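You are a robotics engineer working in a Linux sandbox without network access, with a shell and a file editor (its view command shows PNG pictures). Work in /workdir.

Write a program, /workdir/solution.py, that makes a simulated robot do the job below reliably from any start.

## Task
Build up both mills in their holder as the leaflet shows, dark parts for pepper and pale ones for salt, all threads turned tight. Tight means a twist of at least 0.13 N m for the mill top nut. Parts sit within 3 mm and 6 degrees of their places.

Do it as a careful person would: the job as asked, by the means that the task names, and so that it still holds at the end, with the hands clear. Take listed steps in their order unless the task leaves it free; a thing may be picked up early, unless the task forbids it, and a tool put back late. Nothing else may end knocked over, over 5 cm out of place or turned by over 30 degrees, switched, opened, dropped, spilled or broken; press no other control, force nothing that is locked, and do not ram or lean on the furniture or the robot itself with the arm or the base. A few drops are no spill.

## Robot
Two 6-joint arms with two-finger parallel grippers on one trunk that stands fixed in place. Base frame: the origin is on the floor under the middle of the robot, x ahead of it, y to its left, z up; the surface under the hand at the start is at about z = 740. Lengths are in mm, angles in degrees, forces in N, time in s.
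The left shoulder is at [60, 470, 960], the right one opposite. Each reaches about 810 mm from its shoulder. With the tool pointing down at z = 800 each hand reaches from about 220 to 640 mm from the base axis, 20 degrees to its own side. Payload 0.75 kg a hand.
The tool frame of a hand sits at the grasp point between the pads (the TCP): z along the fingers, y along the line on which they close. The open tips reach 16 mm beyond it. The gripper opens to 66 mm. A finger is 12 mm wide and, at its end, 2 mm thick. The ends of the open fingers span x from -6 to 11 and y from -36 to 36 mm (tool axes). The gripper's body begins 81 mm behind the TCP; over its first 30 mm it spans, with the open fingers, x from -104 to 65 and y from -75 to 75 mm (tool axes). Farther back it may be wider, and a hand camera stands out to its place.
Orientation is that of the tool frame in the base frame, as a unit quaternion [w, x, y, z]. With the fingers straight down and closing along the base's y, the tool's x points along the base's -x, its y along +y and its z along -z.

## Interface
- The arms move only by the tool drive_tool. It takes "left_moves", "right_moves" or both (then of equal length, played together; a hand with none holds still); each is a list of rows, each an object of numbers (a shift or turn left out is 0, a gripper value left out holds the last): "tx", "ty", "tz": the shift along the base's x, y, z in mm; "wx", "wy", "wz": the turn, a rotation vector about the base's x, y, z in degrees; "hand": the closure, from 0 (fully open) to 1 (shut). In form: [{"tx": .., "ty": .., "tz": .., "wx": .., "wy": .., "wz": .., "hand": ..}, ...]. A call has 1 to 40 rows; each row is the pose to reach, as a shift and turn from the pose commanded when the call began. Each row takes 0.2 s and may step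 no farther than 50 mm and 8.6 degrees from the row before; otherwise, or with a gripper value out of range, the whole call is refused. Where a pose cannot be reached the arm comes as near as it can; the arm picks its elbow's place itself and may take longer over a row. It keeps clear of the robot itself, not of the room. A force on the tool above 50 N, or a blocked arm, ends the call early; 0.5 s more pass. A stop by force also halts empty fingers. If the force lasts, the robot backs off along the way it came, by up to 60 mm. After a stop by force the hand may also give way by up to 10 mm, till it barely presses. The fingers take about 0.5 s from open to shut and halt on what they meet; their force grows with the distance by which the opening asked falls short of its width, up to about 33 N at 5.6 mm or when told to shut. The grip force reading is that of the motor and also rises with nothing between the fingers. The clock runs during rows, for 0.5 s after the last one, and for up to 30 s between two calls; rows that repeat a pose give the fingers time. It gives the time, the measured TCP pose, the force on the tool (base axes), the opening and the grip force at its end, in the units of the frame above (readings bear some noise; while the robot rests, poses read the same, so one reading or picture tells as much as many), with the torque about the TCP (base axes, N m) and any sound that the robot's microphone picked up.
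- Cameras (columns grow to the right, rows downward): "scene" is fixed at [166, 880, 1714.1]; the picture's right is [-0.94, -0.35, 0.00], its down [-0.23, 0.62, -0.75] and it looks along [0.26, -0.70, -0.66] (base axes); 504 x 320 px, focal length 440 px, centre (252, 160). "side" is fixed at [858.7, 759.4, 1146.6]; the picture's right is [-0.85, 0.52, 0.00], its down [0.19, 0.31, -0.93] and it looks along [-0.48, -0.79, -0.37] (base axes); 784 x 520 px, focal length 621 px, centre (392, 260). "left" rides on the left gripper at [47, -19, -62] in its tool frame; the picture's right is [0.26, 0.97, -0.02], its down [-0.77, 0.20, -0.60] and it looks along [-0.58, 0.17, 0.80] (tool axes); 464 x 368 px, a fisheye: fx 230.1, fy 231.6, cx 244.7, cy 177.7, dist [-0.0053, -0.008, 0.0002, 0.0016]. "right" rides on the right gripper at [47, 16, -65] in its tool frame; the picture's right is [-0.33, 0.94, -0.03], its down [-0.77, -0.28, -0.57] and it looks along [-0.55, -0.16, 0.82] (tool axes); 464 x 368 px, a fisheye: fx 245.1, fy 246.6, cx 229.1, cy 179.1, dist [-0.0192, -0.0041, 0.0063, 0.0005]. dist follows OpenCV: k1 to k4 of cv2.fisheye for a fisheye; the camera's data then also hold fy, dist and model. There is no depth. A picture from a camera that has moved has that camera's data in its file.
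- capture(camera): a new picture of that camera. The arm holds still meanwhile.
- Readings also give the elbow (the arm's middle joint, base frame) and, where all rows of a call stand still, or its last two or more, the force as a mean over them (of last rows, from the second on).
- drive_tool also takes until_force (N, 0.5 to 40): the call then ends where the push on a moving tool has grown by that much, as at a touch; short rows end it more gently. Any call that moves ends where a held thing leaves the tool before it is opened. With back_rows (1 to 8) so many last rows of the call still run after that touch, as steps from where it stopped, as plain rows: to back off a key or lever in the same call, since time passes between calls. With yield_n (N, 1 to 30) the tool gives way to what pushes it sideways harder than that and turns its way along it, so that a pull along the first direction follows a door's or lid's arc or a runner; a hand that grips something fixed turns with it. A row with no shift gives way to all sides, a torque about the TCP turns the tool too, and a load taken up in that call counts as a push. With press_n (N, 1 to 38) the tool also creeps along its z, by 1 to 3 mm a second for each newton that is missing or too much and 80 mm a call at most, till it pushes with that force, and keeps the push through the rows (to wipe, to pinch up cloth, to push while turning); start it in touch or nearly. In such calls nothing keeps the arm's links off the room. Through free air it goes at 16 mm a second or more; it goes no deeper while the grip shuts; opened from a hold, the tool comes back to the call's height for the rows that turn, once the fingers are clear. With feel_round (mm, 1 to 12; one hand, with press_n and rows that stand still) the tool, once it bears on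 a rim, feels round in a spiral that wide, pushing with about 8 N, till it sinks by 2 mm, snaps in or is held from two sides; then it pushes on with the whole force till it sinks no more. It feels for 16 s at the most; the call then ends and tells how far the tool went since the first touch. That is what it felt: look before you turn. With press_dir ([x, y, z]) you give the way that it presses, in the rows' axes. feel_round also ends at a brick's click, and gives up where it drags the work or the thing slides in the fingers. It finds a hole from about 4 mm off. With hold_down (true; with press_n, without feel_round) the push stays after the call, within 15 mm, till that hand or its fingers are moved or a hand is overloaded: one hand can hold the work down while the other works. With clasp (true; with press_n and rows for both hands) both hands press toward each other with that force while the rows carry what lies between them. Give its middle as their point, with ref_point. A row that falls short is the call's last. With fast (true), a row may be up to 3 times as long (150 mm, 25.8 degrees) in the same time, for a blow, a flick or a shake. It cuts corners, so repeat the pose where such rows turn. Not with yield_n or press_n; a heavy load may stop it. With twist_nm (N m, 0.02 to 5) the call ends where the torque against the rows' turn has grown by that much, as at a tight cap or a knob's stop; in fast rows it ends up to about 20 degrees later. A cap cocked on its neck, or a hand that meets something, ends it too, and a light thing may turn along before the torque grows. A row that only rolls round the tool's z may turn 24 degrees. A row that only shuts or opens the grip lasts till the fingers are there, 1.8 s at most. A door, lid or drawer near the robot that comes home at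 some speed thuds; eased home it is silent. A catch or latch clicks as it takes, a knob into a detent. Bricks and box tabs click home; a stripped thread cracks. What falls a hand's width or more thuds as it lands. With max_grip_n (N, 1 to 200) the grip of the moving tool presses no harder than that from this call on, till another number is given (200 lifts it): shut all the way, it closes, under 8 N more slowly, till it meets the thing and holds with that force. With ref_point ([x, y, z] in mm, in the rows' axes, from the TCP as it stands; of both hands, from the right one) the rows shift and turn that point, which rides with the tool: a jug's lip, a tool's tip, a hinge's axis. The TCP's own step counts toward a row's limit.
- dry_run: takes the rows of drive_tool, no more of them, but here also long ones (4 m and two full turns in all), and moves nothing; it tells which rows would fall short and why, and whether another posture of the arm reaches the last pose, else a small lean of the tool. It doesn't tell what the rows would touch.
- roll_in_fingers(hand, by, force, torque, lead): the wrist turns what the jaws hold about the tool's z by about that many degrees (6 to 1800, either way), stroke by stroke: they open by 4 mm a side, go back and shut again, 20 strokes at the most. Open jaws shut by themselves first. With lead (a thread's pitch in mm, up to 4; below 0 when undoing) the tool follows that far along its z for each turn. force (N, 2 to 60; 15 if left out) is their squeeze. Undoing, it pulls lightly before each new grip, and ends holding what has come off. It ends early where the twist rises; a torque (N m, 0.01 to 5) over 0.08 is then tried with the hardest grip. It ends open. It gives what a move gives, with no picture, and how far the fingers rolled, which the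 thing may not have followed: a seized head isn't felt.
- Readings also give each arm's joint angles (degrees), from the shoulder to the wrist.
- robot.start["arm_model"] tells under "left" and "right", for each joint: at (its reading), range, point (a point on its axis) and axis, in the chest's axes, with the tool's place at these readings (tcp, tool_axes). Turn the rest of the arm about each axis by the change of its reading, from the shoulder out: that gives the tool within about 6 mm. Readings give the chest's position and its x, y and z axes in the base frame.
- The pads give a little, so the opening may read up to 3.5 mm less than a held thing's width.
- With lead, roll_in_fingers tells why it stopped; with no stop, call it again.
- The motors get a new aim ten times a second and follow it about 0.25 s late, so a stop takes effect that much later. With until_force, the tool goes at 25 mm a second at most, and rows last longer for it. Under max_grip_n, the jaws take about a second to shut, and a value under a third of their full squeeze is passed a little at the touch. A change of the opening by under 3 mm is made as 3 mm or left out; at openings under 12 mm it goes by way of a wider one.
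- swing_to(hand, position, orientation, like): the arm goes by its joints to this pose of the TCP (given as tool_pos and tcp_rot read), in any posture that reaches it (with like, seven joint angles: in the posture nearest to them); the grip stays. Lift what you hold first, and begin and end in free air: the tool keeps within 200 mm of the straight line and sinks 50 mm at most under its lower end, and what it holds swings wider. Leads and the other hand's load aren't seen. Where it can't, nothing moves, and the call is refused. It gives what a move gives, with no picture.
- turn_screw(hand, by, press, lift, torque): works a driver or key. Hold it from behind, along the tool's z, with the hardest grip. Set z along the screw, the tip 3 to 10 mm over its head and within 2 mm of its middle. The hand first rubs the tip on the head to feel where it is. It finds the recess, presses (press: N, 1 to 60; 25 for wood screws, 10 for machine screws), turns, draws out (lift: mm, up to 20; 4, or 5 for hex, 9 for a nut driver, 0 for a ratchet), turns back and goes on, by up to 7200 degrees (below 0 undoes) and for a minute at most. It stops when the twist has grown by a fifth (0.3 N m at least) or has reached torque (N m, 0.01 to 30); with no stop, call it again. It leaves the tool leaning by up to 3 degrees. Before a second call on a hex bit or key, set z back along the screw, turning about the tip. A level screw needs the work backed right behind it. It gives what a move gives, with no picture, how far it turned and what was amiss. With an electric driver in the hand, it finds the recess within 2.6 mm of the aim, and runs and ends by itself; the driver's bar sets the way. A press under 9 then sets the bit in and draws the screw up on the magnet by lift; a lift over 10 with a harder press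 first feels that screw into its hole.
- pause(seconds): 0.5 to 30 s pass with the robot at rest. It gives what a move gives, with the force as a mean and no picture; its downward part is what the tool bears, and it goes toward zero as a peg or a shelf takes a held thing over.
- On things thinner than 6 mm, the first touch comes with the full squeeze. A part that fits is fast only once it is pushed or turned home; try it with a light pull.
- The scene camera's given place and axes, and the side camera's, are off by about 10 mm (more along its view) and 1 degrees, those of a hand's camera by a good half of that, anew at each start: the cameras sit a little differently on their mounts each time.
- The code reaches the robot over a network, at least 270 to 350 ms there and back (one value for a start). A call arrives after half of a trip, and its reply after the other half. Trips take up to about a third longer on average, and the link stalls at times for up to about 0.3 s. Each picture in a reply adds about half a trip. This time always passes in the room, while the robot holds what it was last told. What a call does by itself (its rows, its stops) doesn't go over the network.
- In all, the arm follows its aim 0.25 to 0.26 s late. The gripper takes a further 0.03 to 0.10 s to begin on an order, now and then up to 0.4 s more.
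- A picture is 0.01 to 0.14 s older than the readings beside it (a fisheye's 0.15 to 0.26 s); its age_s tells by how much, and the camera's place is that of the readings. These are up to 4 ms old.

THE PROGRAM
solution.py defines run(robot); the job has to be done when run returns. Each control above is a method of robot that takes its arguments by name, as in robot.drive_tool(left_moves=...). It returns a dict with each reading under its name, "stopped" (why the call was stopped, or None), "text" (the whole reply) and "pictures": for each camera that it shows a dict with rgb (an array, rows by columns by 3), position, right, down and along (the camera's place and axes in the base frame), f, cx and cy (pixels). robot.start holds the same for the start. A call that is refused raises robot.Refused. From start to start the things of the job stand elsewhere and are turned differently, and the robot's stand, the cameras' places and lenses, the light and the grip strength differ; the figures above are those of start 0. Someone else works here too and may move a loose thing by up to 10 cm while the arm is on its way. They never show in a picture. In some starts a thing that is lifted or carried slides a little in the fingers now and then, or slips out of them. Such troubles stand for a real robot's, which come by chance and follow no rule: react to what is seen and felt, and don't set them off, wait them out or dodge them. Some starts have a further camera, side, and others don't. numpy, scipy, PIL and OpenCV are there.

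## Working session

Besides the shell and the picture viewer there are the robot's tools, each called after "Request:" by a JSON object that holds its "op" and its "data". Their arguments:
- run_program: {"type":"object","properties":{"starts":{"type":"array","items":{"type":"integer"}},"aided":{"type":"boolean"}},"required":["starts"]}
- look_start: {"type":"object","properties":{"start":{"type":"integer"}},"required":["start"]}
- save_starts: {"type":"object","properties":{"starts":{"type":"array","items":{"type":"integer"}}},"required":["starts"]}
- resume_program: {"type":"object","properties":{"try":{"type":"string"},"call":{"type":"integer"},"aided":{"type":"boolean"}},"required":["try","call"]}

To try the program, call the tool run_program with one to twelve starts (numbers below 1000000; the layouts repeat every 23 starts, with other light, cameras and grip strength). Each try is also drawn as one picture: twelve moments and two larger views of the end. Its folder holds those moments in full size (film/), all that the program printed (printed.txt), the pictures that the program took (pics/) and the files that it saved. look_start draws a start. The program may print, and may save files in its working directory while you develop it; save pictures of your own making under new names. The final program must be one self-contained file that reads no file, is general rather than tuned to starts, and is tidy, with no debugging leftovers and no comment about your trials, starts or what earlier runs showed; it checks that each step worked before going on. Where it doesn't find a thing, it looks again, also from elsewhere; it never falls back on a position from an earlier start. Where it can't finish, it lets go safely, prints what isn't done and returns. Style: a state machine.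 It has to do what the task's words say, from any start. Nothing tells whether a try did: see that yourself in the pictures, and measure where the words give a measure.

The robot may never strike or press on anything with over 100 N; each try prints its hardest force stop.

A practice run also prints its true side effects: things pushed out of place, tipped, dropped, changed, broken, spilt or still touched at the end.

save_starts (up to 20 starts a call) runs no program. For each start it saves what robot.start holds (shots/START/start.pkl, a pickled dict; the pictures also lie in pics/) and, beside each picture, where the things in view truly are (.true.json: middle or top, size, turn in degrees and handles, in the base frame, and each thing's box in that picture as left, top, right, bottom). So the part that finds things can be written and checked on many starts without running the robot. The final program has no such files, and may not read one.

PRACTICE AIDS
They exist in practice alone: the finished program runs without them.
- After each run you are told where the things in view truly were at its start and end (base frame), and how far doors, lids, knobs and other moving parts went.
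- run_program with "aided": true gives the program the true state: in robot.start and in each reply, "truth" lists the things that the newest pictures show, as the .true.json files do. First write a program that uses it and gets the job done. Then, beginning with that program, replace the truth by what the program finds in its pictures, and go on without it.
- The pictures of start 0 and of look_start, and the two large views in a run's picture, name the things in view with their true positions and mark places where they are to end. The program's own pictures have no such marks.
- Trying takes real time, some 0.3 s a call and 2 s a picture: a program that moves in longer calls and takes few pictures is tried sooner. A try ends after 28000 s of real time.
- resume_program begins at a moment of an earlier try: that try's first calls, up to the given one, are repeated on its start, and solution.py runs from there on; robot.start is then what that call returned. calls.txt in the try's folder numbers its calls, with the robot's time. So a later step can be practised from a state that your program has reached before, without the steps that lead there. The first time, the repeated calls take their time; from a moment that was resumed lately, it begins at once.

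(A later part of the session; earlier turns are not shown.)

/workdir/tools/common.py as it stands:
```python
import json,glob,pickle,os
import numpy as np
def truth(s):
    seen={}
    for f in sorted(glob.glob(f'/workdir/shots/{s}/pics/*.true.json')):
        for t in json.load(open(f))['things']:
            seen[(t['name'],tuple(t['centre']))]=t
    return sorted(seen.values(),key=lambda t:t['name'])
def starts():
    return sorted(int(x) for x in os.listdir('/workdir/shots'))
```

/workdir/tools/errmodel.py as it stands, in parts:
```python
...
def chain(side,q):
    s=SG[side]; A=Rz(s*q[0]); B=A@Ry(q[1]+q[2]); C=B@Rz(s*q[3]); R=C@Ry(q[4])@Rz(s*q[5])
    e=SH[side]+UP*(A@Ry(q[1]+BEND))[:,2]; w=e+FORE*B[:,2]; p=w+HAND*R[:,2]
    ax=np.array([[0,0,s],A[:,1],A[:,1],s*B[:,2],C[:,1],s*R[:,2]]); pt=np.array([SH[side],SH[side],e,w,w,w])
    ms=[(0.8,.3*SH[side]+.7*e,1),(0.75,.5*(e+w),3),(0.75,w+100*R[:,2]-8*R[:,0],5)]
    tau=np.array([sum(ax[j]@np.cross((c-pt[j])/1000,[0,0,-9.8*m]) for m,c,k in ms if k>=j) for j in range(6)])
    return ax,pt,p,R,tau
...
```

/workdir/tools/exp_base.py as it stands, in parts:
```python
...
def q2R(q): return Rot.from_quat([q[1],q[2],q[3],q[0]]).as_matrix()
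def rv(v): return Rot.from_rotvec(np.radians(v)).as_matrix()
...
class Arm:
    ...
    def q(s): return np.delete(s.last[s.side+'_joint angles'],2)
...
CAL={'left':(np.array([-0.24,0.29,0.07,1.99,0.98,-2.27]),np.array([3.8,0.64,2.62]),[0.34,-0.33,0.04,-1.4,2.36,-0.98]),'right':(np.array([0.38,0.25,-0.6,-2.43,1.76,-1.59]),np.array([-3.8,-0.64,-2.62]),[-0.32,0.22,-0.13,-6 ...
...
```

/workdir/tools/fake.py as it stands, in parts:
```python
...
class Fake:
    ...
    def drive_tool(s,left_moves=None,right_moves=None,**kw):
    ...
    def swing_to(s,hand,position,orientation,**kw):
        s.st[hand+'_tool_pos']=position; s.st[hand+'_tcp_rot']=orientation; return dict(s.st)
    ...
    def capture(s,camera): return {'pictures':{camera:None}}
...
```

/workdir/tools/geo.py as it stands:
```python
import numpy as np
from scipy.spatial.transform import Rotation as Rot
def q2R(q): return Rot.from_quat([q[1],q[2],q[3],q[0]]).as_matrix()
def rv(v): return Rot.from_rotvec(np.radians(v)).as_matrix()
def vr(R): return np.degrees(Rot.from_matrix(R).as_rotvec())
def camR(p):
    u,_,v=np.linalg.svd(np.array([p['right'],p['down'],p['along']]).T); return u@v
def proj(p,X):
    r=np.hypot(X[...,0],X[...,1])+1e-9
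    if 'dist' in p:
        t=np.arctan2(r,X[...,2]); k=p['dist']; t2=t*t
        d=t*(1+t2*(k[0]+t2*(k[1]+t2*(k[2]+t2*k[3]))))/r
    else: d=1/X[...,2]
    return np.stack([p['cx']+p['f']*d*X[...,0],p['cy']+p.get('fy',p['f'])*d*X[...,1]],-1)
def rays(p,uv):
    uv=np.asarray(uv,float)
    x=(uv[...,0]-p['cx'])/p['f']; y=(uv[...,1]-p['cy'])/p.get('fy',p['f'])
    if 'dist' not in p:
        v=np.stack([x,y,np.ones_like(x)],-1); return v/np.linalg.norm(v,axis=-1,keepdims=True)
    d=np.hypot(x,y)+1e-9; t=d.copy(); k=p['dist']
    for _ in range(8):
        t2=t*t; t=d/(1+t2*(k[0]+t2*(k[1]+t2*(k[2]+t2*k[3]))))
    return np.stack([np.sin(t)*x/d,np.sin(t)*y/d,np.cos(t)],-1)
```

```bash
cd /workdir; mkdir -p src; cat > src/a_geometry.py <<'EOF'
import itertools

import cv2
import numpy as np
from scipy.optimize import linear_sum_assignment
from scipy.spatial.transform import Rotation

X, Y, Z = np.eye(3)


# ---------------------------------------------------------------- geometry

def norm(v):
    return np.linalg.norm(v, axis=-1)


def unit(v):
    return v / (norm(v)[..., None] + 1e-12)


def turn(vector):
    """Rotation matrix of a rotation vector in degrees."""
    return cv2.Rodrigues(np.radians(np.asarray(vector, float)))[0]


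def turn_vector(matrix):
    return np.degrees(Rotation.from_matrix(matrix).as_rotvec())


def angle(a, b):
    return np.degrees(np.arccos(np.clip(unit(a) @ unit(b), -1, 1)))


def turn_onto(a, b):
    """The smallest rotation that takes direction a to direction b."""
    axis = np.cross(a, b)
    return turn(angle(a, b) * (unit(axis) if norm(axis) > 1e-8 else X))


def wrap(degrees, period=360):
    return (degrees + period / 2) % period - period / 2


def bearing(v):
    return np.degrees(np.arctan2(v[..., 1], v[..., 0]))


def heading(degrees):
    a = np.radians(degrees)
    return np.stack([np.cos(a), np.sin(a), 0 * a], -1)


def attitude(azimuth, pitch, roll=0):
    """Tool axes: fingers down, then pitched toward the azimuth, then rolled."""
    return turn(azimuth * Z) @ turn((180 - pitch) * Y) @ turn(roll * Z)


def sample(image, uv):
    """Bilinear lookup of an array of pixel positions, however it is shaped."""
    flat = np.ascontiguousarray(uv, np.float32).reshape(-1, 2)
    rows = np.pad(flat, ((0, 256 - len(flat) % 256), (0, 0))).reshape(-1, 256, 2)
    out = cv2.remap(image, rows, None, cv2.INTER_LINEAR)
    return out.reshape((-1,) + image.shape[2:])[:len(flat)].reshape(uv.shape[:-1] + image.shape[2:])


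# -------------------------------------------------------------- kinematics

class Chain:
    """One arm's six joints, with the errors of their readings and of the camera's mount."""
    UPPER, FORE, HAND, BEND = 305.85, 300.0, 200.0, 11.225
    LOW = np.array([-170, -100, 20, -168, 14, -168])
    HIGH = np.array([170, 66, 172, 168, 120, 168])

    def __init__(self, side):
        self.side = side
        self.sign = 1 if side == "right" else -1
        self.shoulder = np.array([60, -470 * self.sign, 960.0])
        self.errors = np.zeros(15)

    def forward(self, q):
        """The tool's pose as the robot reads it."""
        base = turn(self.sign * q[0] * Z)
        fore = base @ turn((q[1] + q[2]) * Y)
        axes = fore @ turn(self.sign * q[3] * Z) @ turn(q[4] * Y) @ turn(self.sign * q[5] * Z)
        upper = base @ turn((q[1] + self.BEND) * Y)
        return self.shoulder + self.UPPER * upper[:, 2] + self.FORE * fore[:, 2] + self.HAND * axes[:, 2], axes

    def inverse(self, point, axes):
        """Joint angles for a pose as the robot reads it; out of reach, the elbow is straight."""
        wrist = point - self.HAND * axes[:, 2] - self.shoulder
        elbow = np.arccos(min(1, (wrist @ wrist - self.UPPER ** 2 - self.FORE ** 2) / (2 * self.UPPER * self.FORE)))
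        lean = (np.arctan2(norm(wrist[:2]), wrist[2])
                - np.arctan2(self.FORE * np.sin(elbow), self.UPPER + self.FORE * np.cos(elbow)))
        q1, q2 = np.degrees(lean) - self.BEND, np.degrees(elbow) + self.BEND
        m = (turn(bearing(wrist) * Z) @ turn((q1 + q2) * Y)).T @ axes
        return np.array([self.sign * bearing(wrist), q1, q2, self.sign * bearing(m[:, 2]),
                         angle(m[2], Z), self.sign * bearing(m[2] * [-1, 1, 1])])

    def pose(self, q):
        """Where the tool truly is at these readings."""
        point, axes = self.forward(q + self.errors[:6])
        return point + self.errors[6:9], axes

    def solve(self, point, axes):
        """The readings at which the tool truly has this pose."""
        return self.inverse(point - self.errors[6:9], axes) - self.errors[:6]

    def slack(self, q):
        """Degrees left to the nearest joint limit or singular posture."""
        return min((q - self.LOW).min(), (self.HIGH - q).min())
EOF
cat > /tmp/z.py <<'EOF'
import sys; sys.path.insert(0,'tools')
from exp_base import *
from geo import camR,proj,rays
import cv2
L=[e for e in pickle.load(open('runs/005_start5/log.pkl','rb')) if 'pic' in e]
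ims=[]
for side in('left','right'):
    es=[e for e in L if e['side']==side]
    sel=[e for e in es if e['read'][side+'_finger_gap']<60]; i0=[i for i,e in enumerate(es) if e is sel[0]][0]
    for e in [es[i0-1],sel[1]]:
        p=e['pic']; T=q2R(e['read'][side+'_tcp_rot']); Xc=np.array(CAL[side][2]); g=e['read'][side+'_finger_gap']
        R=rv(Xc[:3])@T.T@camR(p); c=T.T@(p['position']-e['read'][side+'_tool_pos'])+Xc[3:]; print(side,g,c)
        im=cv2.resize(p['rgb'][...,::-1],None,fx=1.7,fy=1.7,interpolation=cv2.INTER_CUBIC); im=(255*(im/255)**.6).astype(np.uint8)
        for s in(-1,1):
            for x in(-6,6):
                P=np.array([[x,s*(g/2+y),z] for y,z in((0,-60),(0,-40),(0,-20),(0,0),(0,16),(2,16),(28,-30))])
                uv=proj(p,(P-c)@R)*1.7
                cv2.polylines(im,[(uv*16).astype(np.int32)],False,(0,255,0) if x>0 else (0,0,255),1,cv2.LINE_AA,4)
                for u in uv: cv2.circle(im,tuple(u.astype(int)),2,(0,255,255),-1)
        ims.append(im[::-1,::-1])
cv2.imwrite('view/a.png',np.vstack([np.hstack(ims[:2]),np.hstack(ims[2:])]))
EOF
python /tmp/z.py
```

```text
left 66.0 [ 45.89  -5.99 -63.74]
left 26.0 [ 46.08  -5.99 -63.69]
right 66.0 [ 44.74  24.34 -67.76]
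right 26.0 [ 44.83  24.34 -67.72]
```

View /workdir/view/a.png

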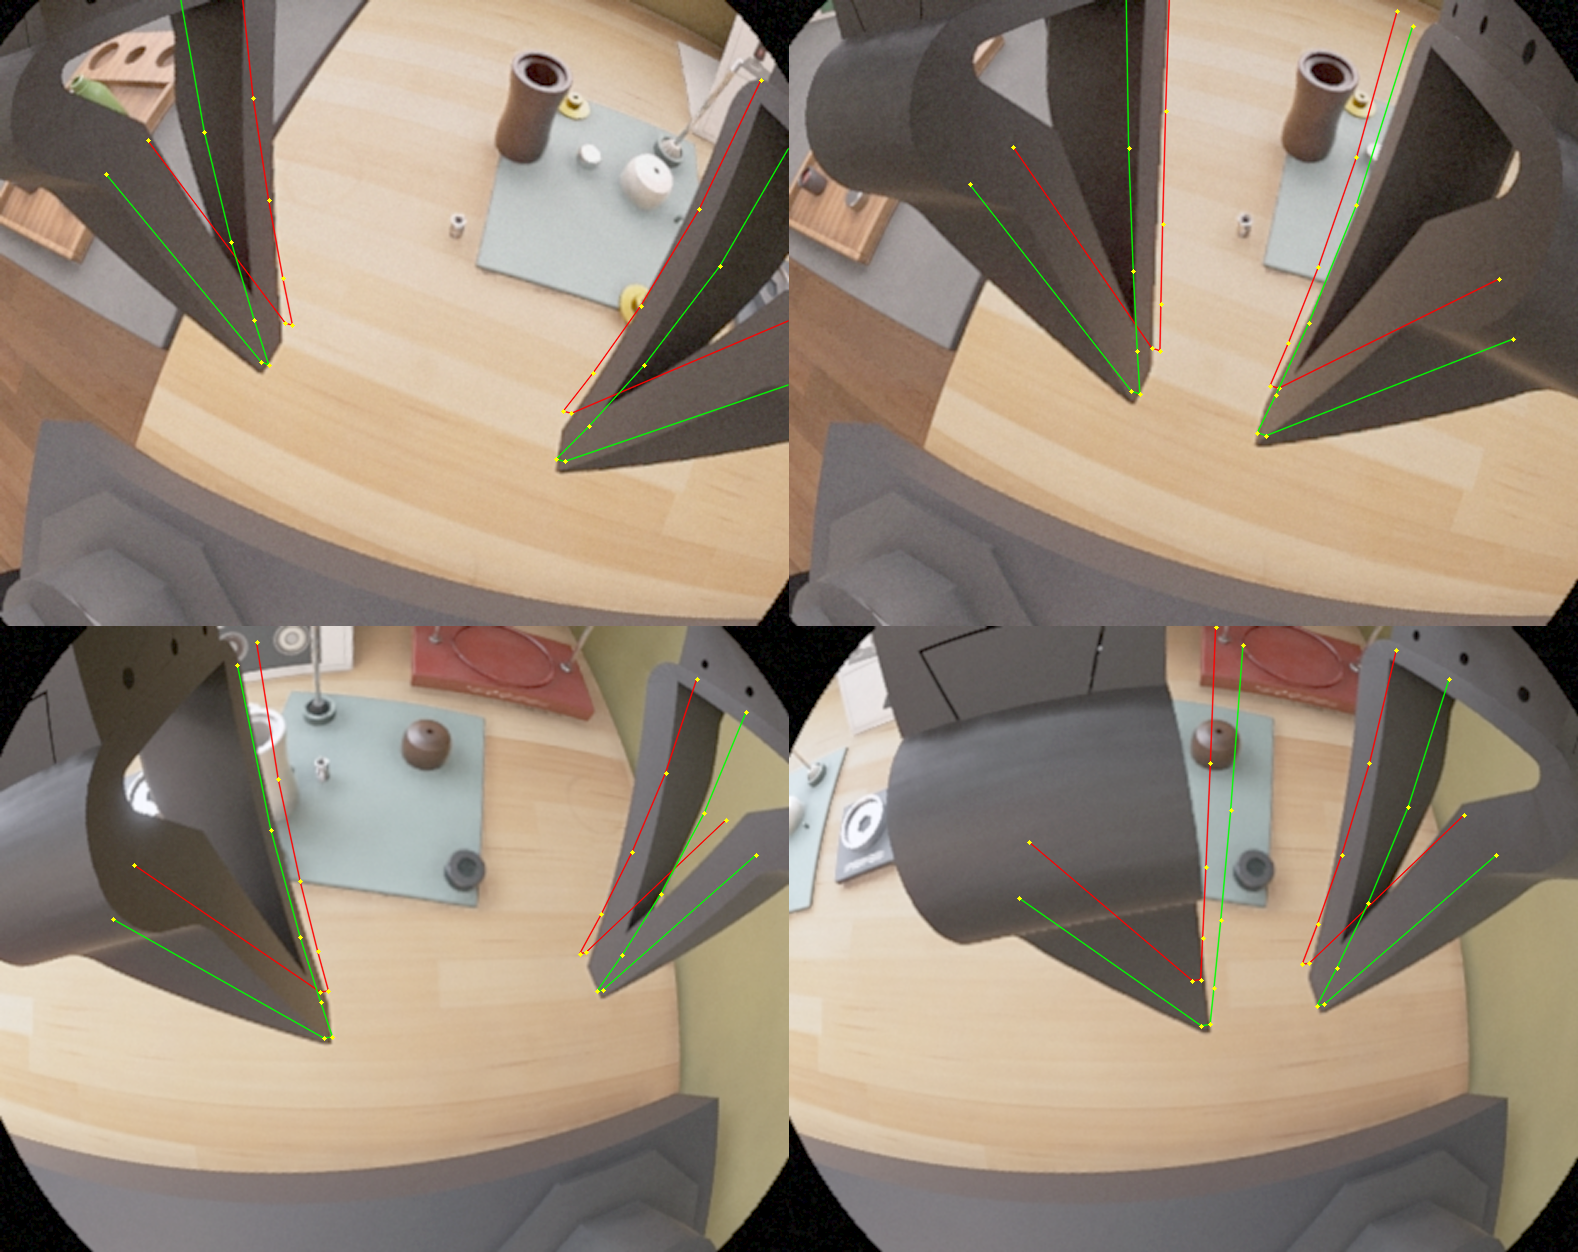

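```bash
cd /workdir; cat > /tmp/z.py <<'EOF'
import sys; sys.path.insert(0,'tools')
from exp_base import *
from geo import camR,proj,rays
import cv2
L=[e for e in pickle.load(open('runs/005_start5/log.pkl','rb')) if 'pic' in e]
ims=[]
for side,s in(('left',1),('left',-1),('right',-1)):
    es=[e for e in L if e['side']==side and e['read'][side+'_finger_gap']>60]; e=es[0]
    p=e['pic']; T=q2R(e['read'][side+'_tcp_rot']); Xc=np.array(CAL[side][2]); g=66
    R=rv(Xc[:3])@T.T@camR(p); c=T.T@(p['position']-e['read'][side+'_tool_pos'])+Xc[3:]
    im=np.mean([e['pic']['rgb'][...,::-1] for e in es],0); im=(255*(im/160).clip(0,1)).astype(np.uint8)
    x=np.arange(-20,45,1/8); z=np.arange(-75,25,1/8)
    G=np.stack(np.broadcast_arrays(x[None],s*33.,z[:,None]),-1)
    w=cv2.remap(im,(proj(p,(G-c)@R)-.5).astype(np.float32),None,cv2.INTER_CUBIC)
    for v in range(-20,45,10): cv2.line(w,((v+20)*8,0),((v+20)*8,800),(0,160,0)); cv2.putText(w,str(v),((v+20)*8,795),0,.4,(255,0,0))
    for v in range(-70,25,10): cv2.line(w,(0,(v+75)*8),(600,(v+75)*8),(0,160,0)); cv2.putText(w,str(v),(0,(v+75)*8),0,.4,(255,0,0))
    ims.append(w)
cv2.imwrite('view/a.png',np.hstack(ims))
EOF
python /tmp/z.py
```

```text
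(no output)
```

View /workdir/view/a.png

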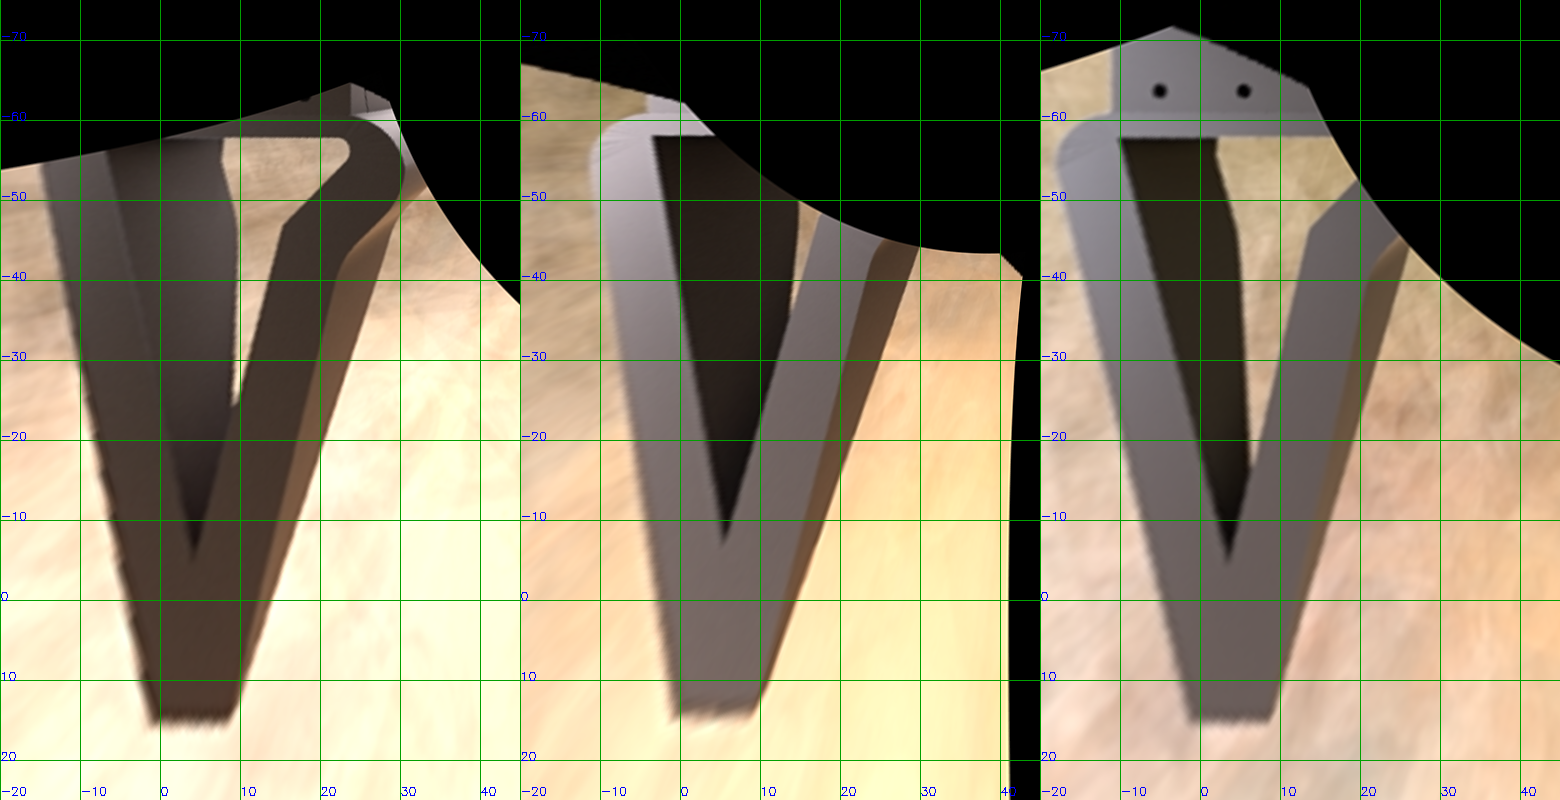

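```bash
cd /workdir; cat > src/b_view.py <<'EOF'


# ---------------------------------------------------------------- pictures

# One finger as two convex pieces: corners as (x, thickness, z) in the tool frame.
FINGER = (((-2, 2, 15.5), (8.5, 2, 15.5), (22, 11, -42), (-15, 11, -50)),
          ((22, 11, -42), (29, 11, -49), (30, 11, -57), (24, 13, -80), (-12, 13, -80), (-17, 11, -55)))


class View:
    """A fisheye picture, with its camera's pose."""

    def __init__(self, picture, chain, mount, gap):
        self.rgb = np.asarray(picture["rgb"], np.uint8)
        self.focal = np.array([picture["f"], picture["fy"]])
        self.middle = np.array([picture["cx"], picture["cy"]]) - 0.5
        self.lens = np.r_[np.asarray(picture["dist"])[::-1], 1]
        self.chain, self.mount, self.gap = chain, mount, gap
        axes = camera_axes(picture) @ mount[1].T
        self.q = chain.inverse(picture["position"] - axes @ mount[0], axes)
        self.place()
        self.clear = self.clear_pixels()
        smooth = cv2.GaussianBlur(np.sqrt(self.rgb + np.float32(20)) * 20, (0, 0), 0.6)
        dx, dy = (cv2.Scharr(smooth, -1, i, 1 - i, scale=1 / 32) for i in (1, 0))
        self.tensor = np.stack([(dx * dx).mean(2), (dx * dy).mean(2), (dy * dy).mean(2)], -1)

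    def place(self):
        """Take up the arm's present calibration."""
        self.tool, self.tool_axes = self.chain.pose(self.q)
        self.eye = self.tool + self.tool_axes @ (self.mount[0] + self.chain.errors[12:])
        self.axes = self.tool_axes @ turn(self.chain.errors[9:12]) @ self.mount[1]

    def project(self, points):
        local = (points - self.eye) @ self.axes
        off = np.hypot(local[..., 0], local[..., 1]) + 1e-9
        theta = np.minimum(np.arctan2(off, local[..., 2]), 1.6)
        return self.middle + self.focal * local[..., :2] * (theta * np.polyval(self.lens, theta ** 2) / off)[..., None]

    def clear_pixels(self):
        """Mask of the pixels that the lens covers and the fingers don't."""
        mask = np.zeros(self.rgb.shape[:2], np.uint8)
        cv2.circle(mask, tuple(self.middle.round().astype(int)), int(self.focal[0] * 1.01), 1, -1)
        for side, piece in itertools.product((-1, 1), FINGER):
            corners = np.array([(x, side * (self.gap / 2 + t * k), z) for x, t, z in piece for k in (0, 1)])
            local = (self.tool + corners @ self.tool_axes.T - self.eye) @ self.axes
            toward = turn_onto(Z, unit(unit(local).mean(0)))
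            flat = local @ toward
            hull = cv2.convexHull((flat[:, :2] / np.maximum(flat[:, 2:], 0.1)).astype(np.float32), returnPoints=False)
            ring = local[hull[:, 0]]
            outline = np.linspace(ring, np.roll(ring, -1, 0), 8, axis=1).reshape(-1, 3)
            cv2.fillPoly(mask, [self.project(self.eye + outline @ self.axes.T).round().astype(np.int32)], 0)
        return cv2.erode(mask, np.ones((7, 7)), borderValue=0)

    def sees(self, points):
        return sample(self.clear, self.project(points)) > 0

    def edge_strength(self, uv, normal):
        """Contrast across the normal, less the contrast along the edge."""
        xx, xy, yy = np.moveaxis(sample(self.tensor, uv), -1, 0)
        nx, ny = normal[..., 0], normal[..., 1]
        across = np.maximum(xx * nx * nx + 2 * xy * nx * ny + yy * ny * ny, 0)
        return np.sqrt(across), np.sqrt(np.maximum(xx + yy - across, 0))


def camera_axes(picture):
    u, _, v = np.linalg.svd(np.array([picture["right"], picture["down"], picture["along"]], float).T)
    return u @ v


def read_pose(reply, side):
    w, x, y, z = reply[side + "_tcp_rot"]
    return np.array(reply[side + "_tool_pos"], float), Rotation.from_quat([x, y, z, w]).as_matrix()


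def read_mount(reply, picture, side):
    point, axes = read_pose(reply, side)
    return (picture["position"] - point) @ axes, axes.T @ camera_axes(picture)
EOF
cat > tools/lib.py <<'EOF'
# loads the program's source parts into this namespace
import glob,pickle,sys,os,time,json
for _f in sorted(glob.glob('/workdir/src/*.py')): exec(compile(open(_f).read(),_f,'exec'))
np.set_printoptions(precision=2,suppress=True,linewidth=200)
def grid(ims,cols,out='/workdir/view/a.png'):
    h=max(i.shape[0] for i in ims); w=max(i.shape[1] for i in ims)
    ims=[np.pad(i,((0,h-i.shape[0]),(0,w-i.shape[1]),(0,0))) for i in ims]
    while len(ims)%cols: ims.append(ims[0]*0)
    cv2.imwrite(out,np.vstack([np.hstack(ims[i:i+cols]) for i in range(0,len(ims),cols)])[...,::-1])
def label(i,t):
    i=np.ascontiguousarray(i); cv2.putText(i,str(t),(3,12),0,.42,(0,0,0),3); cv2.putText(i,str(t),(3,12),0,.42,(255,255,0),1); return i
EOF
cat > tools/design.py <<'EOF'
from lib import *
st=pickle.load(open('/workdir/shots/0/start.pkl','rb'))
ch=Chain('right'); pic=st['pictures']['right']; V=View(pic,ch,read_mount(st,pic,'right'),66)
rng=np.random.default_rng(0)
G=np.array([[x,y,740.] for x in range(260,790,30) for y in range(-580,140,30)])
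wt=np.where(G[:,1]>0,.4,1)*np.where(G[:,0]<330,.4,1)
sig=np.array([1,1,1,2,2,3,10,10,10,.5,.5,.5,4,4,4.])
C=[]
while len(C)<2500:
    c=(rng.integers(28,63)*10,rng.integers(0,57)*10,rng.integers(-6,10)*10,rng.choice([0,15,30]),rng.integers(-6,7)*30)
    A=attitude(c[2],c[3],c[4]); p=np.array([c[0],-c[1],960.]); q=ch.inverse(p,A)
    if ch.slack(q)<6: continue
    if max((p+A@np.array(v))[0] for v in([-104,0,-96],[65,0,-64],[0,75,-81],[0,-75,-81]))>660: continue
    V.q=q; ch.errors[:]=0; V.place(); ok=V.sees(G); d=G-V.eye; l=norm(d); u=d/l[:,None]; ok&=u[:,2]<-.5
    I=(np.eye(3)-u[:,:,None]*u[:,None])*(ok*(300/l)**3)[:,None,None]
    uv=V.project(G); Jp=np.stack([V.project(G+e)-uv for e in np.eye(3)],-1); J=[]
    for k in range(15):
        ch.errors[:]=0; ch.errors[k]=.01; V.place(); J.append((V.project(G)-uv)*100)
    J=np.concatenate([np.stack(J,-1),Jp],-1)*ok[:,None,None]
    C.append((c,q,I.astype(np.float32),J[::5].astype(np.float32)))
def score(I,H):
    Hp=H[:,15:,15:]+np.diag([1e-4,1e-4,1e-3]); S=(H[:,:15,:15]-H[:,:15,15:]@np.linalg.solve(Hp,H[:,15:,:15])).sum(0)
    cov=np.linalg.inv(S*4+np.diag(sig**-2)); sd=np.sqrt(np.diag(cov))
    cover=(np.sqrt(np.trace(np.linalg.inv(I+.03*np.eye(3)),axis1=1,axis2=2))*wt).sum()/wt.sum()
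    return cover+.5*(norm(sd[12:])+3*norm(sd[[1,2,3,4,5,9,10,11]])),cover,sd
info=lambda c:(c[2],np.einsum('nki,nkj->nij',c[3].astype(float),c[3].astype(float)))
sel=[]
for it in range(14+14):
    if len(sel)==14: sel.pop(0)
    I=sum(info(C[i])[0] for i in sel); H=sum(info(C[i])[1] for i in sel)
    s=[score(I+a,H+b)[0] for a,b in map(info,C)]; sel.append(int(np.argmin(s)))
print(score(I+info(C[sel[-1]])[0],H+info(C[sel[-1]])[1]))
for i in sorted(sel,key=lambda i:C[i][1][5]): print(tuple(map(int,C[i][0])),C[i][1].round())
EOF
cd tools; time python design.py
```

```text
(np.float64(2.5589059231916007), np.float64(1.257736779737592), array([0.65, 0.07, 0.03, 0.01, 0.02, 0.49, 5.15, 6.2 , 1.71, 0.02, 0.02, 0.49, 0.19, 0.43, 0.19]))
(600, 120, -10, 30, 150) [  40.   54.   27.  -23.   79. -160.]
(600, 180, -30, 30, 150) [  37.   50.   35.  -28.   83. -143.]
(550, 540, 20, 0, -90) [  -8.   29.   68.    0.   83. -118.]
(530, 560, 60, 15, -30) [ -17.   23.   79.   15.   75. -110.]
(320, 340, -60, 30, -150) [ 46.  -5. 121. -30.  75. -33.]
(410, 310, 60, 15, 30) [ 20.   1. 110.  11.  58. -16.]
(280, 360, 20, 15, 0) [ 28. -28. 137.  -3.  56.   9.]
(450, 80, -30, 15, 0) [ 50.  41.  49. -15.  88.  80.]
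(540, 50, 40, 30, 120) [ 41.  40.  54.  -1.  56. 122.]
(500, 80, 90, 15, 180) [ 38.  46.  39.  12.  86. 128.]
(600, 410, 60, 30, -150) [ -3.  29.  73.  29.  67. 138.]
(620, 470, 20, 30, -180) [ -4.  24.  81.  16.  49. 148.]
(300, 20, 40, 30, 120) [ 67.  15.  94. -19.  45. 157.]
(620, 300, 30, 30, 180) [ 14.  28.  74.  10.  49. 159.]
real	0m30.344s
user	0m30.047s
sys	0m0.088s
```

```bash
cd /workdir/tools; cat > /tmp/z.py <<'EOF'
import sys; sys.path.insert(0,'/workdir/tools')
from lib import *
from geo import proj,camR
from common import truth,starts
ims=[]
for s in [0,1,2,3,7,8,10,13,16,17,19,20]:
    st=pickle.load(open(f'/workdir/shots/{s}/start.pkl','rb')); p=st['pictures']['scene']
    G=np.stack(np.broadcast_arrays(np.arange(950,100,-3.)[:,None],np.arange(750,-750,-3.)[None],740.),-1)
    w=cv2.remap(p['rgb'],(proj(p,(G-p['position'])@camR(p))-.5).astype(np.float32),None,1)
    for y in(-600,0,600): w[::4,(750-y)//3]=255,0,0
    for x in(200,700): w[(950-x)//3,::4]=255,0,0
    ims.append(label(w,s))
grid(ims,3)
EOF
python /tmp/z.py
```

```text
(no output)
```

View /workdir/view/a.png

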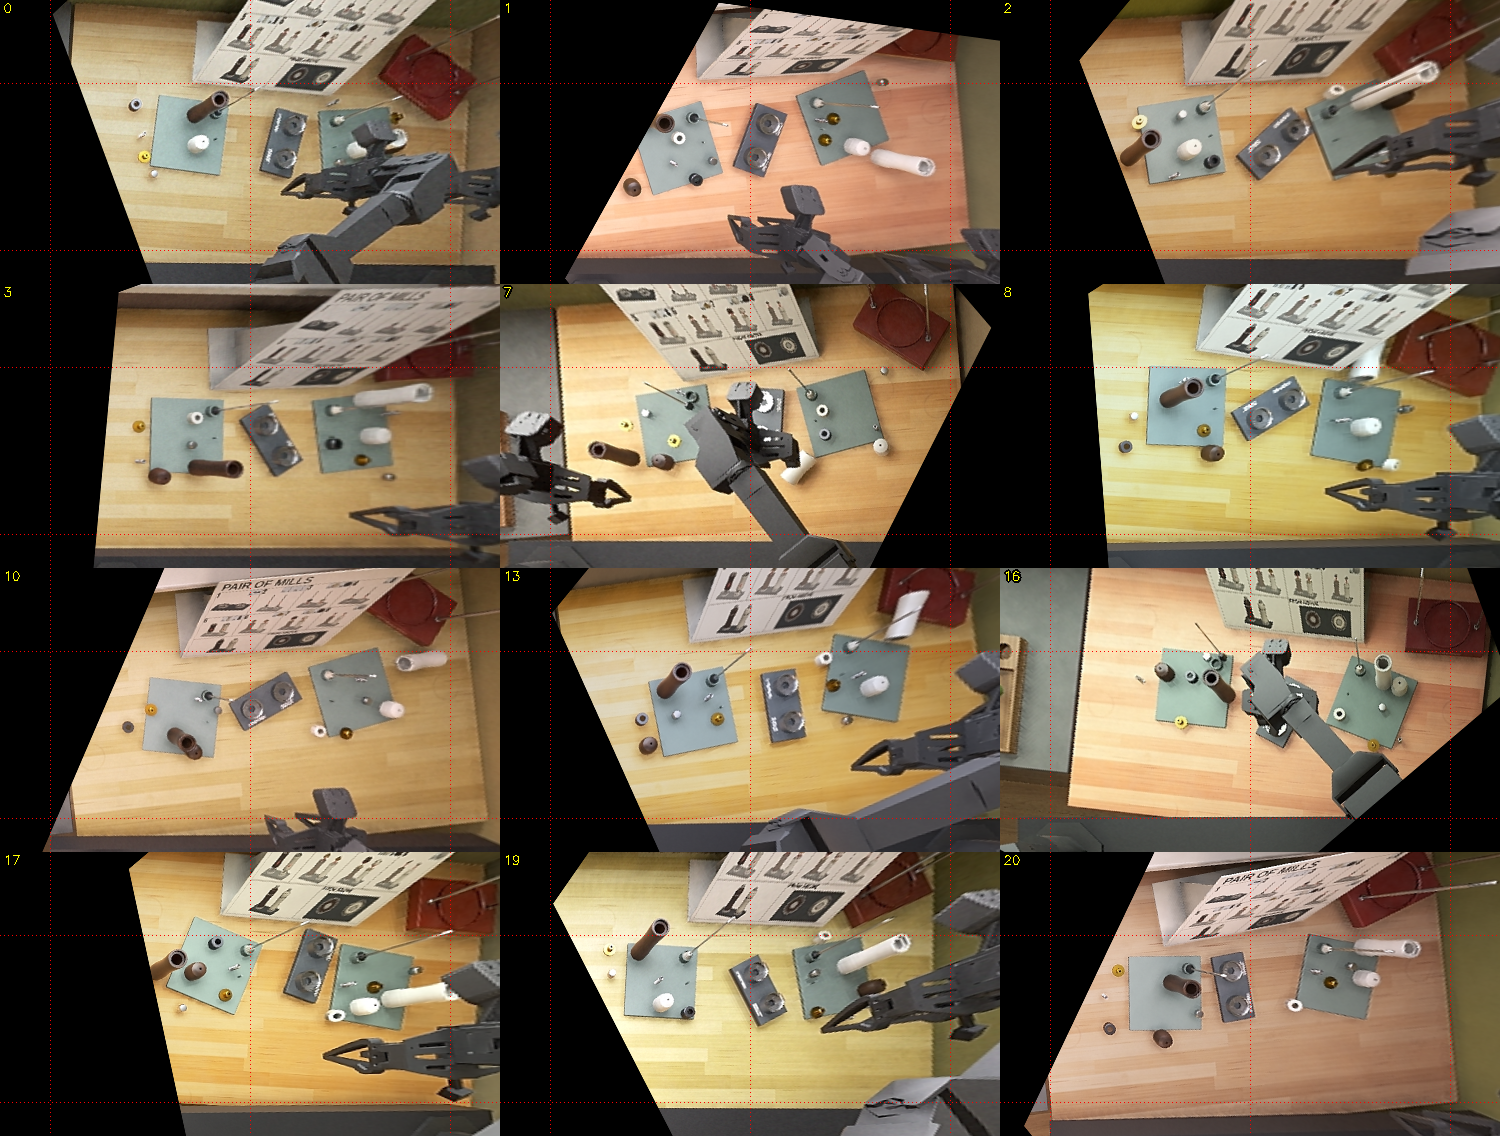

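```bash
cd /workdir; cat > src/f_arm.py <<'EOF'


# -------------------------------------------------------------------- arms

class Trouble(Exception):
    """A step didn't work out; the state machine looks again and retries."""


class Arm:
    """Drives one arm along joint paths and keeps track of what it was last told."""

    def __init__(self, robot, side):
        self.robot, self.side, self.chain = robot, side, Chain(side)
        self.mounts = [read_mount(robot.start, robot.start["pictures"][side], side)]
        # How far each joint comes to rest from its command, after falling and after rising.
        self.lag = np.array([[0.1, 1.5, 1.0, 0.2, 0.2, 0.2], [-0.1, 0.15, 0.15, -0.2, -0.2, -0.2]])
        self.note(robot.start)
        self.command = self.q

    def note(self, reply):
        self.reply = reply
        self.q = self.chain.inverse(*read_pose(reply, self.side))
        self.gap = reply[self.side + "_finger_gap"]
        return reply

    @property
    def pose(self):
        return self.chain.pose(self.q)

    def swing(self, q):
        """Go to joint angles by an absolute order, so that the command is known again."""
        point, axes = self.chain.forward(q)
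        x, y, z, w = Rotation.from_matrix(axes).as_quat().tolist()
        self.note(self.robot.swing_to(hand=self.side, position=point.tolist(), orientation=[w, x, y, z],
                                      like=np.insert(q, 2, 0).tolist()))
        self.command = q

    def drive(self, path, gap=None, **options):
        """Command a list of joint angles, one for each row."""
        for first in range(0, len(path), 20):
            point, axes = self.chain.forward(self.command)
            rows = []
            for q in path[first:first + 20]:
                to_point, to_axes = self.chain.forward(q)
                shift = np.r_[to_point - point, turn_vector(to_axes @ axes.T)].tolist()
                rows.append(dict(zip(("tx", "ty", "tz", "wx", "wy", "wz"), shift)))
                if gap is not None:
                    rows[-1]["hand"] = float(np.clip(1 - gap / 66, 0, 1))
            self.note(self.robot.drive_tool(**{self.side + "_moves": rows}, **options))
            self.command = q
            if self.reply["stopped"] or "out of reach" in self.reply["text"]:
                self.command = self.q
                raise Trouble(self.reply["stopped"] or self.reply["text"])

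    def follow(self, waypoints, step=35, gap=None):
        """Pass through joint waypoints and come to rest on the last, allowing for friction."""
        change = waypoints[-1] - ([self.q] + list(waypoints))[-2]
        rising = (change > 0).astype(int), np.arange(6)
        path, start = [], self.command
        for end in [q - self.lag.mean(0) for q in waypoints[:-1]] + [waypoints[-1] - self.lag[rising]]:
            path += self.chain.between(start, end, step, 7.5)
            start = end
        self.drive(path + path[-1:], gap)
        free = (abs(change) > 2) & (abs(self.q - self.command - self.lag[rising]) < 0.8)
        self.lag[rising] += 0.3 * free * (self.q - self.command - self.lag[rising])

    def look(self):
        picture = self.robot.capture(camera=self.side)["pictures"][self.side]
        return View(picture, self.chain, self.mounts[0], self.gap)
EOF
cat >> src/a_geometry.py <<'EOF'

    def between(self, start, end, step, degrees):
        """Joint angles from start (left out) to end, with the tool's steps kept this small."""
        poses = [self.forward(q) for q in np.linspace(start, end, 7)]
        need = max(max(norm(a[0] - b[0]) / step, norm(turn_vector(a[1] @ b[1].T)) / degrees)
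                   for a, b in zip(poses, poses[1:]))
        count = int(max(6 * need, abs(end - start).max() / 12)) + 1
        return list(np.linspace(start, end, count + 1)[1:])
EOF
cat > tools/build.sh <<'EOF'
#!/bin/bash
# build.sh [extra file]: concatenates the source parts into solution.py
cat /workdir/src/*.py "$@" > /workdir/solution.py
EOF
chmod +x tools/build.sh
cat > tools/exp_run.py <<'EOF'

import pickle
SURVEY=((320,340,-60,30,-150),(530,470,60,15,-30),(550,470,20,0,-90),(600,180,-30,30,150),(600,120,-10,30,150),(410,310,60,15,30),(280,360,20,15,0),
(450,80,-30,15,0),(540,50,40,30,120),(500,80,90,15,180),(300,20,40,30,120),(620,300,30,30,180),(620,470,20,30,180),(600,410,60,30,-150))
def run(robot):
    arms=[Arm(robot,s) for s in('left','right')]; log=[]
    def home(a): a.follow([a.chain.solve(np.array([280,-350*a.chain.sign,1000.]),attitude(30*a.chain.sign,0))])
    for a in arms:
        p,A=a.pose; a.swing(a.chain.solve(np.r_[p[:2],max(p[2],980)],A)); home(a)
    for a in arms:
        s=a.chain.sign
        for x,y,az,pitch,roll in SURVEY:
            q0=a.q; q=a.chain.solve(np.array([x,-s*y,965.]),attitude(s*az,pitch,s*roll)); a.follow([q])
            c=robot.capture(camera=a.side)
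            log.append(dict(side=a.side,pic=c['pictures'][a.side],truth=c.get('truth'),read=a.reply,cmd=a.command,q=a.q,q0=q0))
        home(a)
    pickle.dump((robot.start,log),open('survey.pkl','wb'))
EOF
tools/build.sh tools/exp_run.py
cd tools; cat > /tmp/z.py <<'EOF'
import sys; sys.path.insert(0,'/workdir/tools')
from lib import *
from common import starts
for s in starts():
    st=pickle.load(open(f'/workdir/shots/{s}/start.pkl','rb')); print(s,*[(np.round(st[k+'_tool_pos']),np.round(st[k+'_joint angles'])[3:]) for k in('left','right')])
EOF
python /tmp/z.py | sed 's/array//g; s/\. */ /g'
```

```text
0 (([340 ,  94 , 986 ]), ([72 ,  0 , 86 , 53 ])) (([ 320 , -147 , 1024 ]), ([82 ,  0 , 87 , 51 ]))
1 (([388 , 152 , 962 ]), ([79 , -0 , 80 , 44 ])) (([ 326 , -135 ,  998 ]), ([82 ,  0 , 84 , 51 ]))
2 (([ 338 ,  101 , 1012 ]), ([70 ,  0 , 90 , 53 ])) (([ 356 , -219 , 1044 ]), ([85 , -0 , 89 , 40 ]))
3 (([ 337 ,  102 , 1037 ]), ([65 ,  0 , 94 , 53 ])) (([ 312 , -164 , 1067 ]), ([79 ,  0 , 94 , 50 ]))
5 (([ 276 ,   82 , 1076 ]), ([ 62 ,   0 , 100 ,  60 ])) (([ 260 , -125 , 1074 ]), ([76 ,  0 , 96 , 60 ]))
6 (([ 438 ,  284 , 1017 ]), ([81 , -0 , 87 , 26 ])) (([ 330 , -123 ,  987 ]), ([81 ,  0 , 83 , 52 ]))
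7 (([ 275 ,   88 , 1067 ]), ([66 ,  0 , 98 , 60 ])) (([ 351 , -225 , 1013 ]), ([93 ,  0 , 83 , 40 ]))
8 (([ 342 ,   85 , 1014 ]), ([64 ,  0 , 92 , 53 ])) (([ 395 , -260 , 1025 ]), ([87 ,  0 , 86 , 32 ]))
9 (([ 336 ,  108 , 1044 ]), ([66 ,  0 , 95 , 52 ])) (([ 320 , -148 , 1053 ]), ([77 ,  0 , 93 , 51 ]))
10 (([ 339 ,   96 , 1004 ]), ([69 ,  0 , 89 , 53 ])) (([ 260 , -126 , 1086 ]), ([74 ,  0 , 98 , 60 ]))
11 (([351 ,  19 , 953 ]), ([49 ,  0 , 92 , 57 ])) (([ 344 , -324 , 1017 ]), ([106 ,   0 ,  82 ,  27 ]))
12 (([ 345 ,   70 , 1008 ]), ([59 ,  0 , 93 , 54 ])) (([ 349 , -228 , 1031 ]), ([91 ,  0 , 86 , 40 ]))
13 (([ 283 ,   56 , 1086 ]), ([ 48 ,   0 , 107 ,  61 ])) (([ 361 , -208 , 1030 ]), ([85 ,  0 , 87 , 41 ]))
14 (([ 277 ,   79 , 1076 ]), ([ 61 ,   0 , 101 ,  61 ])) (([ 273 ,  -95 , 1082 ]), ([ 65 ,   0 , 100 ,  60 ]))
16 (([ 361 ,  674 , 1044 ]), ([ 91 ,  -0 ,  89 , -34 ])) (([ 372 , -188 ,  974 ]), ([88 ,  0 , 79 , 42 ]))
17 (([ 343 ,   80 , 1037 ]), ([57 ,  0 , 98 , 54 ])) (([ 381 , -325 , 1070 ]), ([89 ,  0 , 92 , 24 ]))
18 (([ 444 ,  281 , 1004 ]), ([82 ,  0 , 85 , 26 ])) (([ 276 ,  -82 , 1048 ]), ([68 , -0 , 95 , 61 ]))
19 (([ 330 ,  124 , 1041 ]), ([71 ,  0 , 93 , 52 ])) (([ 400 , -221 , 1002 ]), ([84 ,  0 , 84 , 36 ]))
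20 (([ 262 ,  122 , 1076 ]), ([75 ,  0 , 96 , 60 ])) (([ 340 ,  -95 , 1004 ]), ([69 ,  0 , 89 , 53 ]))
21 (([ 341 ,   90 , 1037 ]), ([61 ,  0 , 96 , 53 ])) (([ 380 , -246 , 1012 ]), ([90 ,  0 , 84 , 35 ]))
22 (([ 279 ,   71 , 1048 ]), ([65 ,  0 , 96 , 61 ])) (([ 358 , -215 , 1018 ]), ([89 ,  0 , 85 , 40 ]))
23 (([ 279 ,   73 , 1045 ]), ([66 ,  0 , 95 , 61 ])) (([ 369 , -193 , 1026 ]), ([81 ,  0 , 88 , 42 ]))
24 (([ 338 ,  101 , 1004 ]), ([71 ,  0 , 89 , 53 ])) (([ 324 , -138 , 1022 ]), ([79 ,  0 , 88 , 51 ]))
25 (([ 270 ,  103 , 1078 ]), ([69 ,  0 , 98 , 60 ])) (([ 408 , -267 , 1033 ]), ([84 , -0 , 88 , 30 ]))
26 (([341 ,  89 , 986 ]), ([70 ,  0 , 86 , 53 ])) (([ 364 , -204 , 1044 ]), ([81 ,  0 , 90 , 41 ]))
27 (([ 346 ,   66 , 1035 ]), ([ 51 ,   0 , 100 ,  54 ])) (([ 386 , -276 , 1078 ]), ([81 , -0 , 96 , 31 ]))
28 (([ 325 ,  136 , 1008 ]), ([82 ,  0 , 85 , 51 ])) (([ 361 , -208 ,  980 ]), ([93 ,  0 , 78 , 41 ]))
38 (([ 327 ,  134 , 1029 ]), ([77 ,  0 , 90 , 51 ])) (([ 326 , -132 ,  997 ]), ([82 ,  0 , 84 , 52 ]))
```

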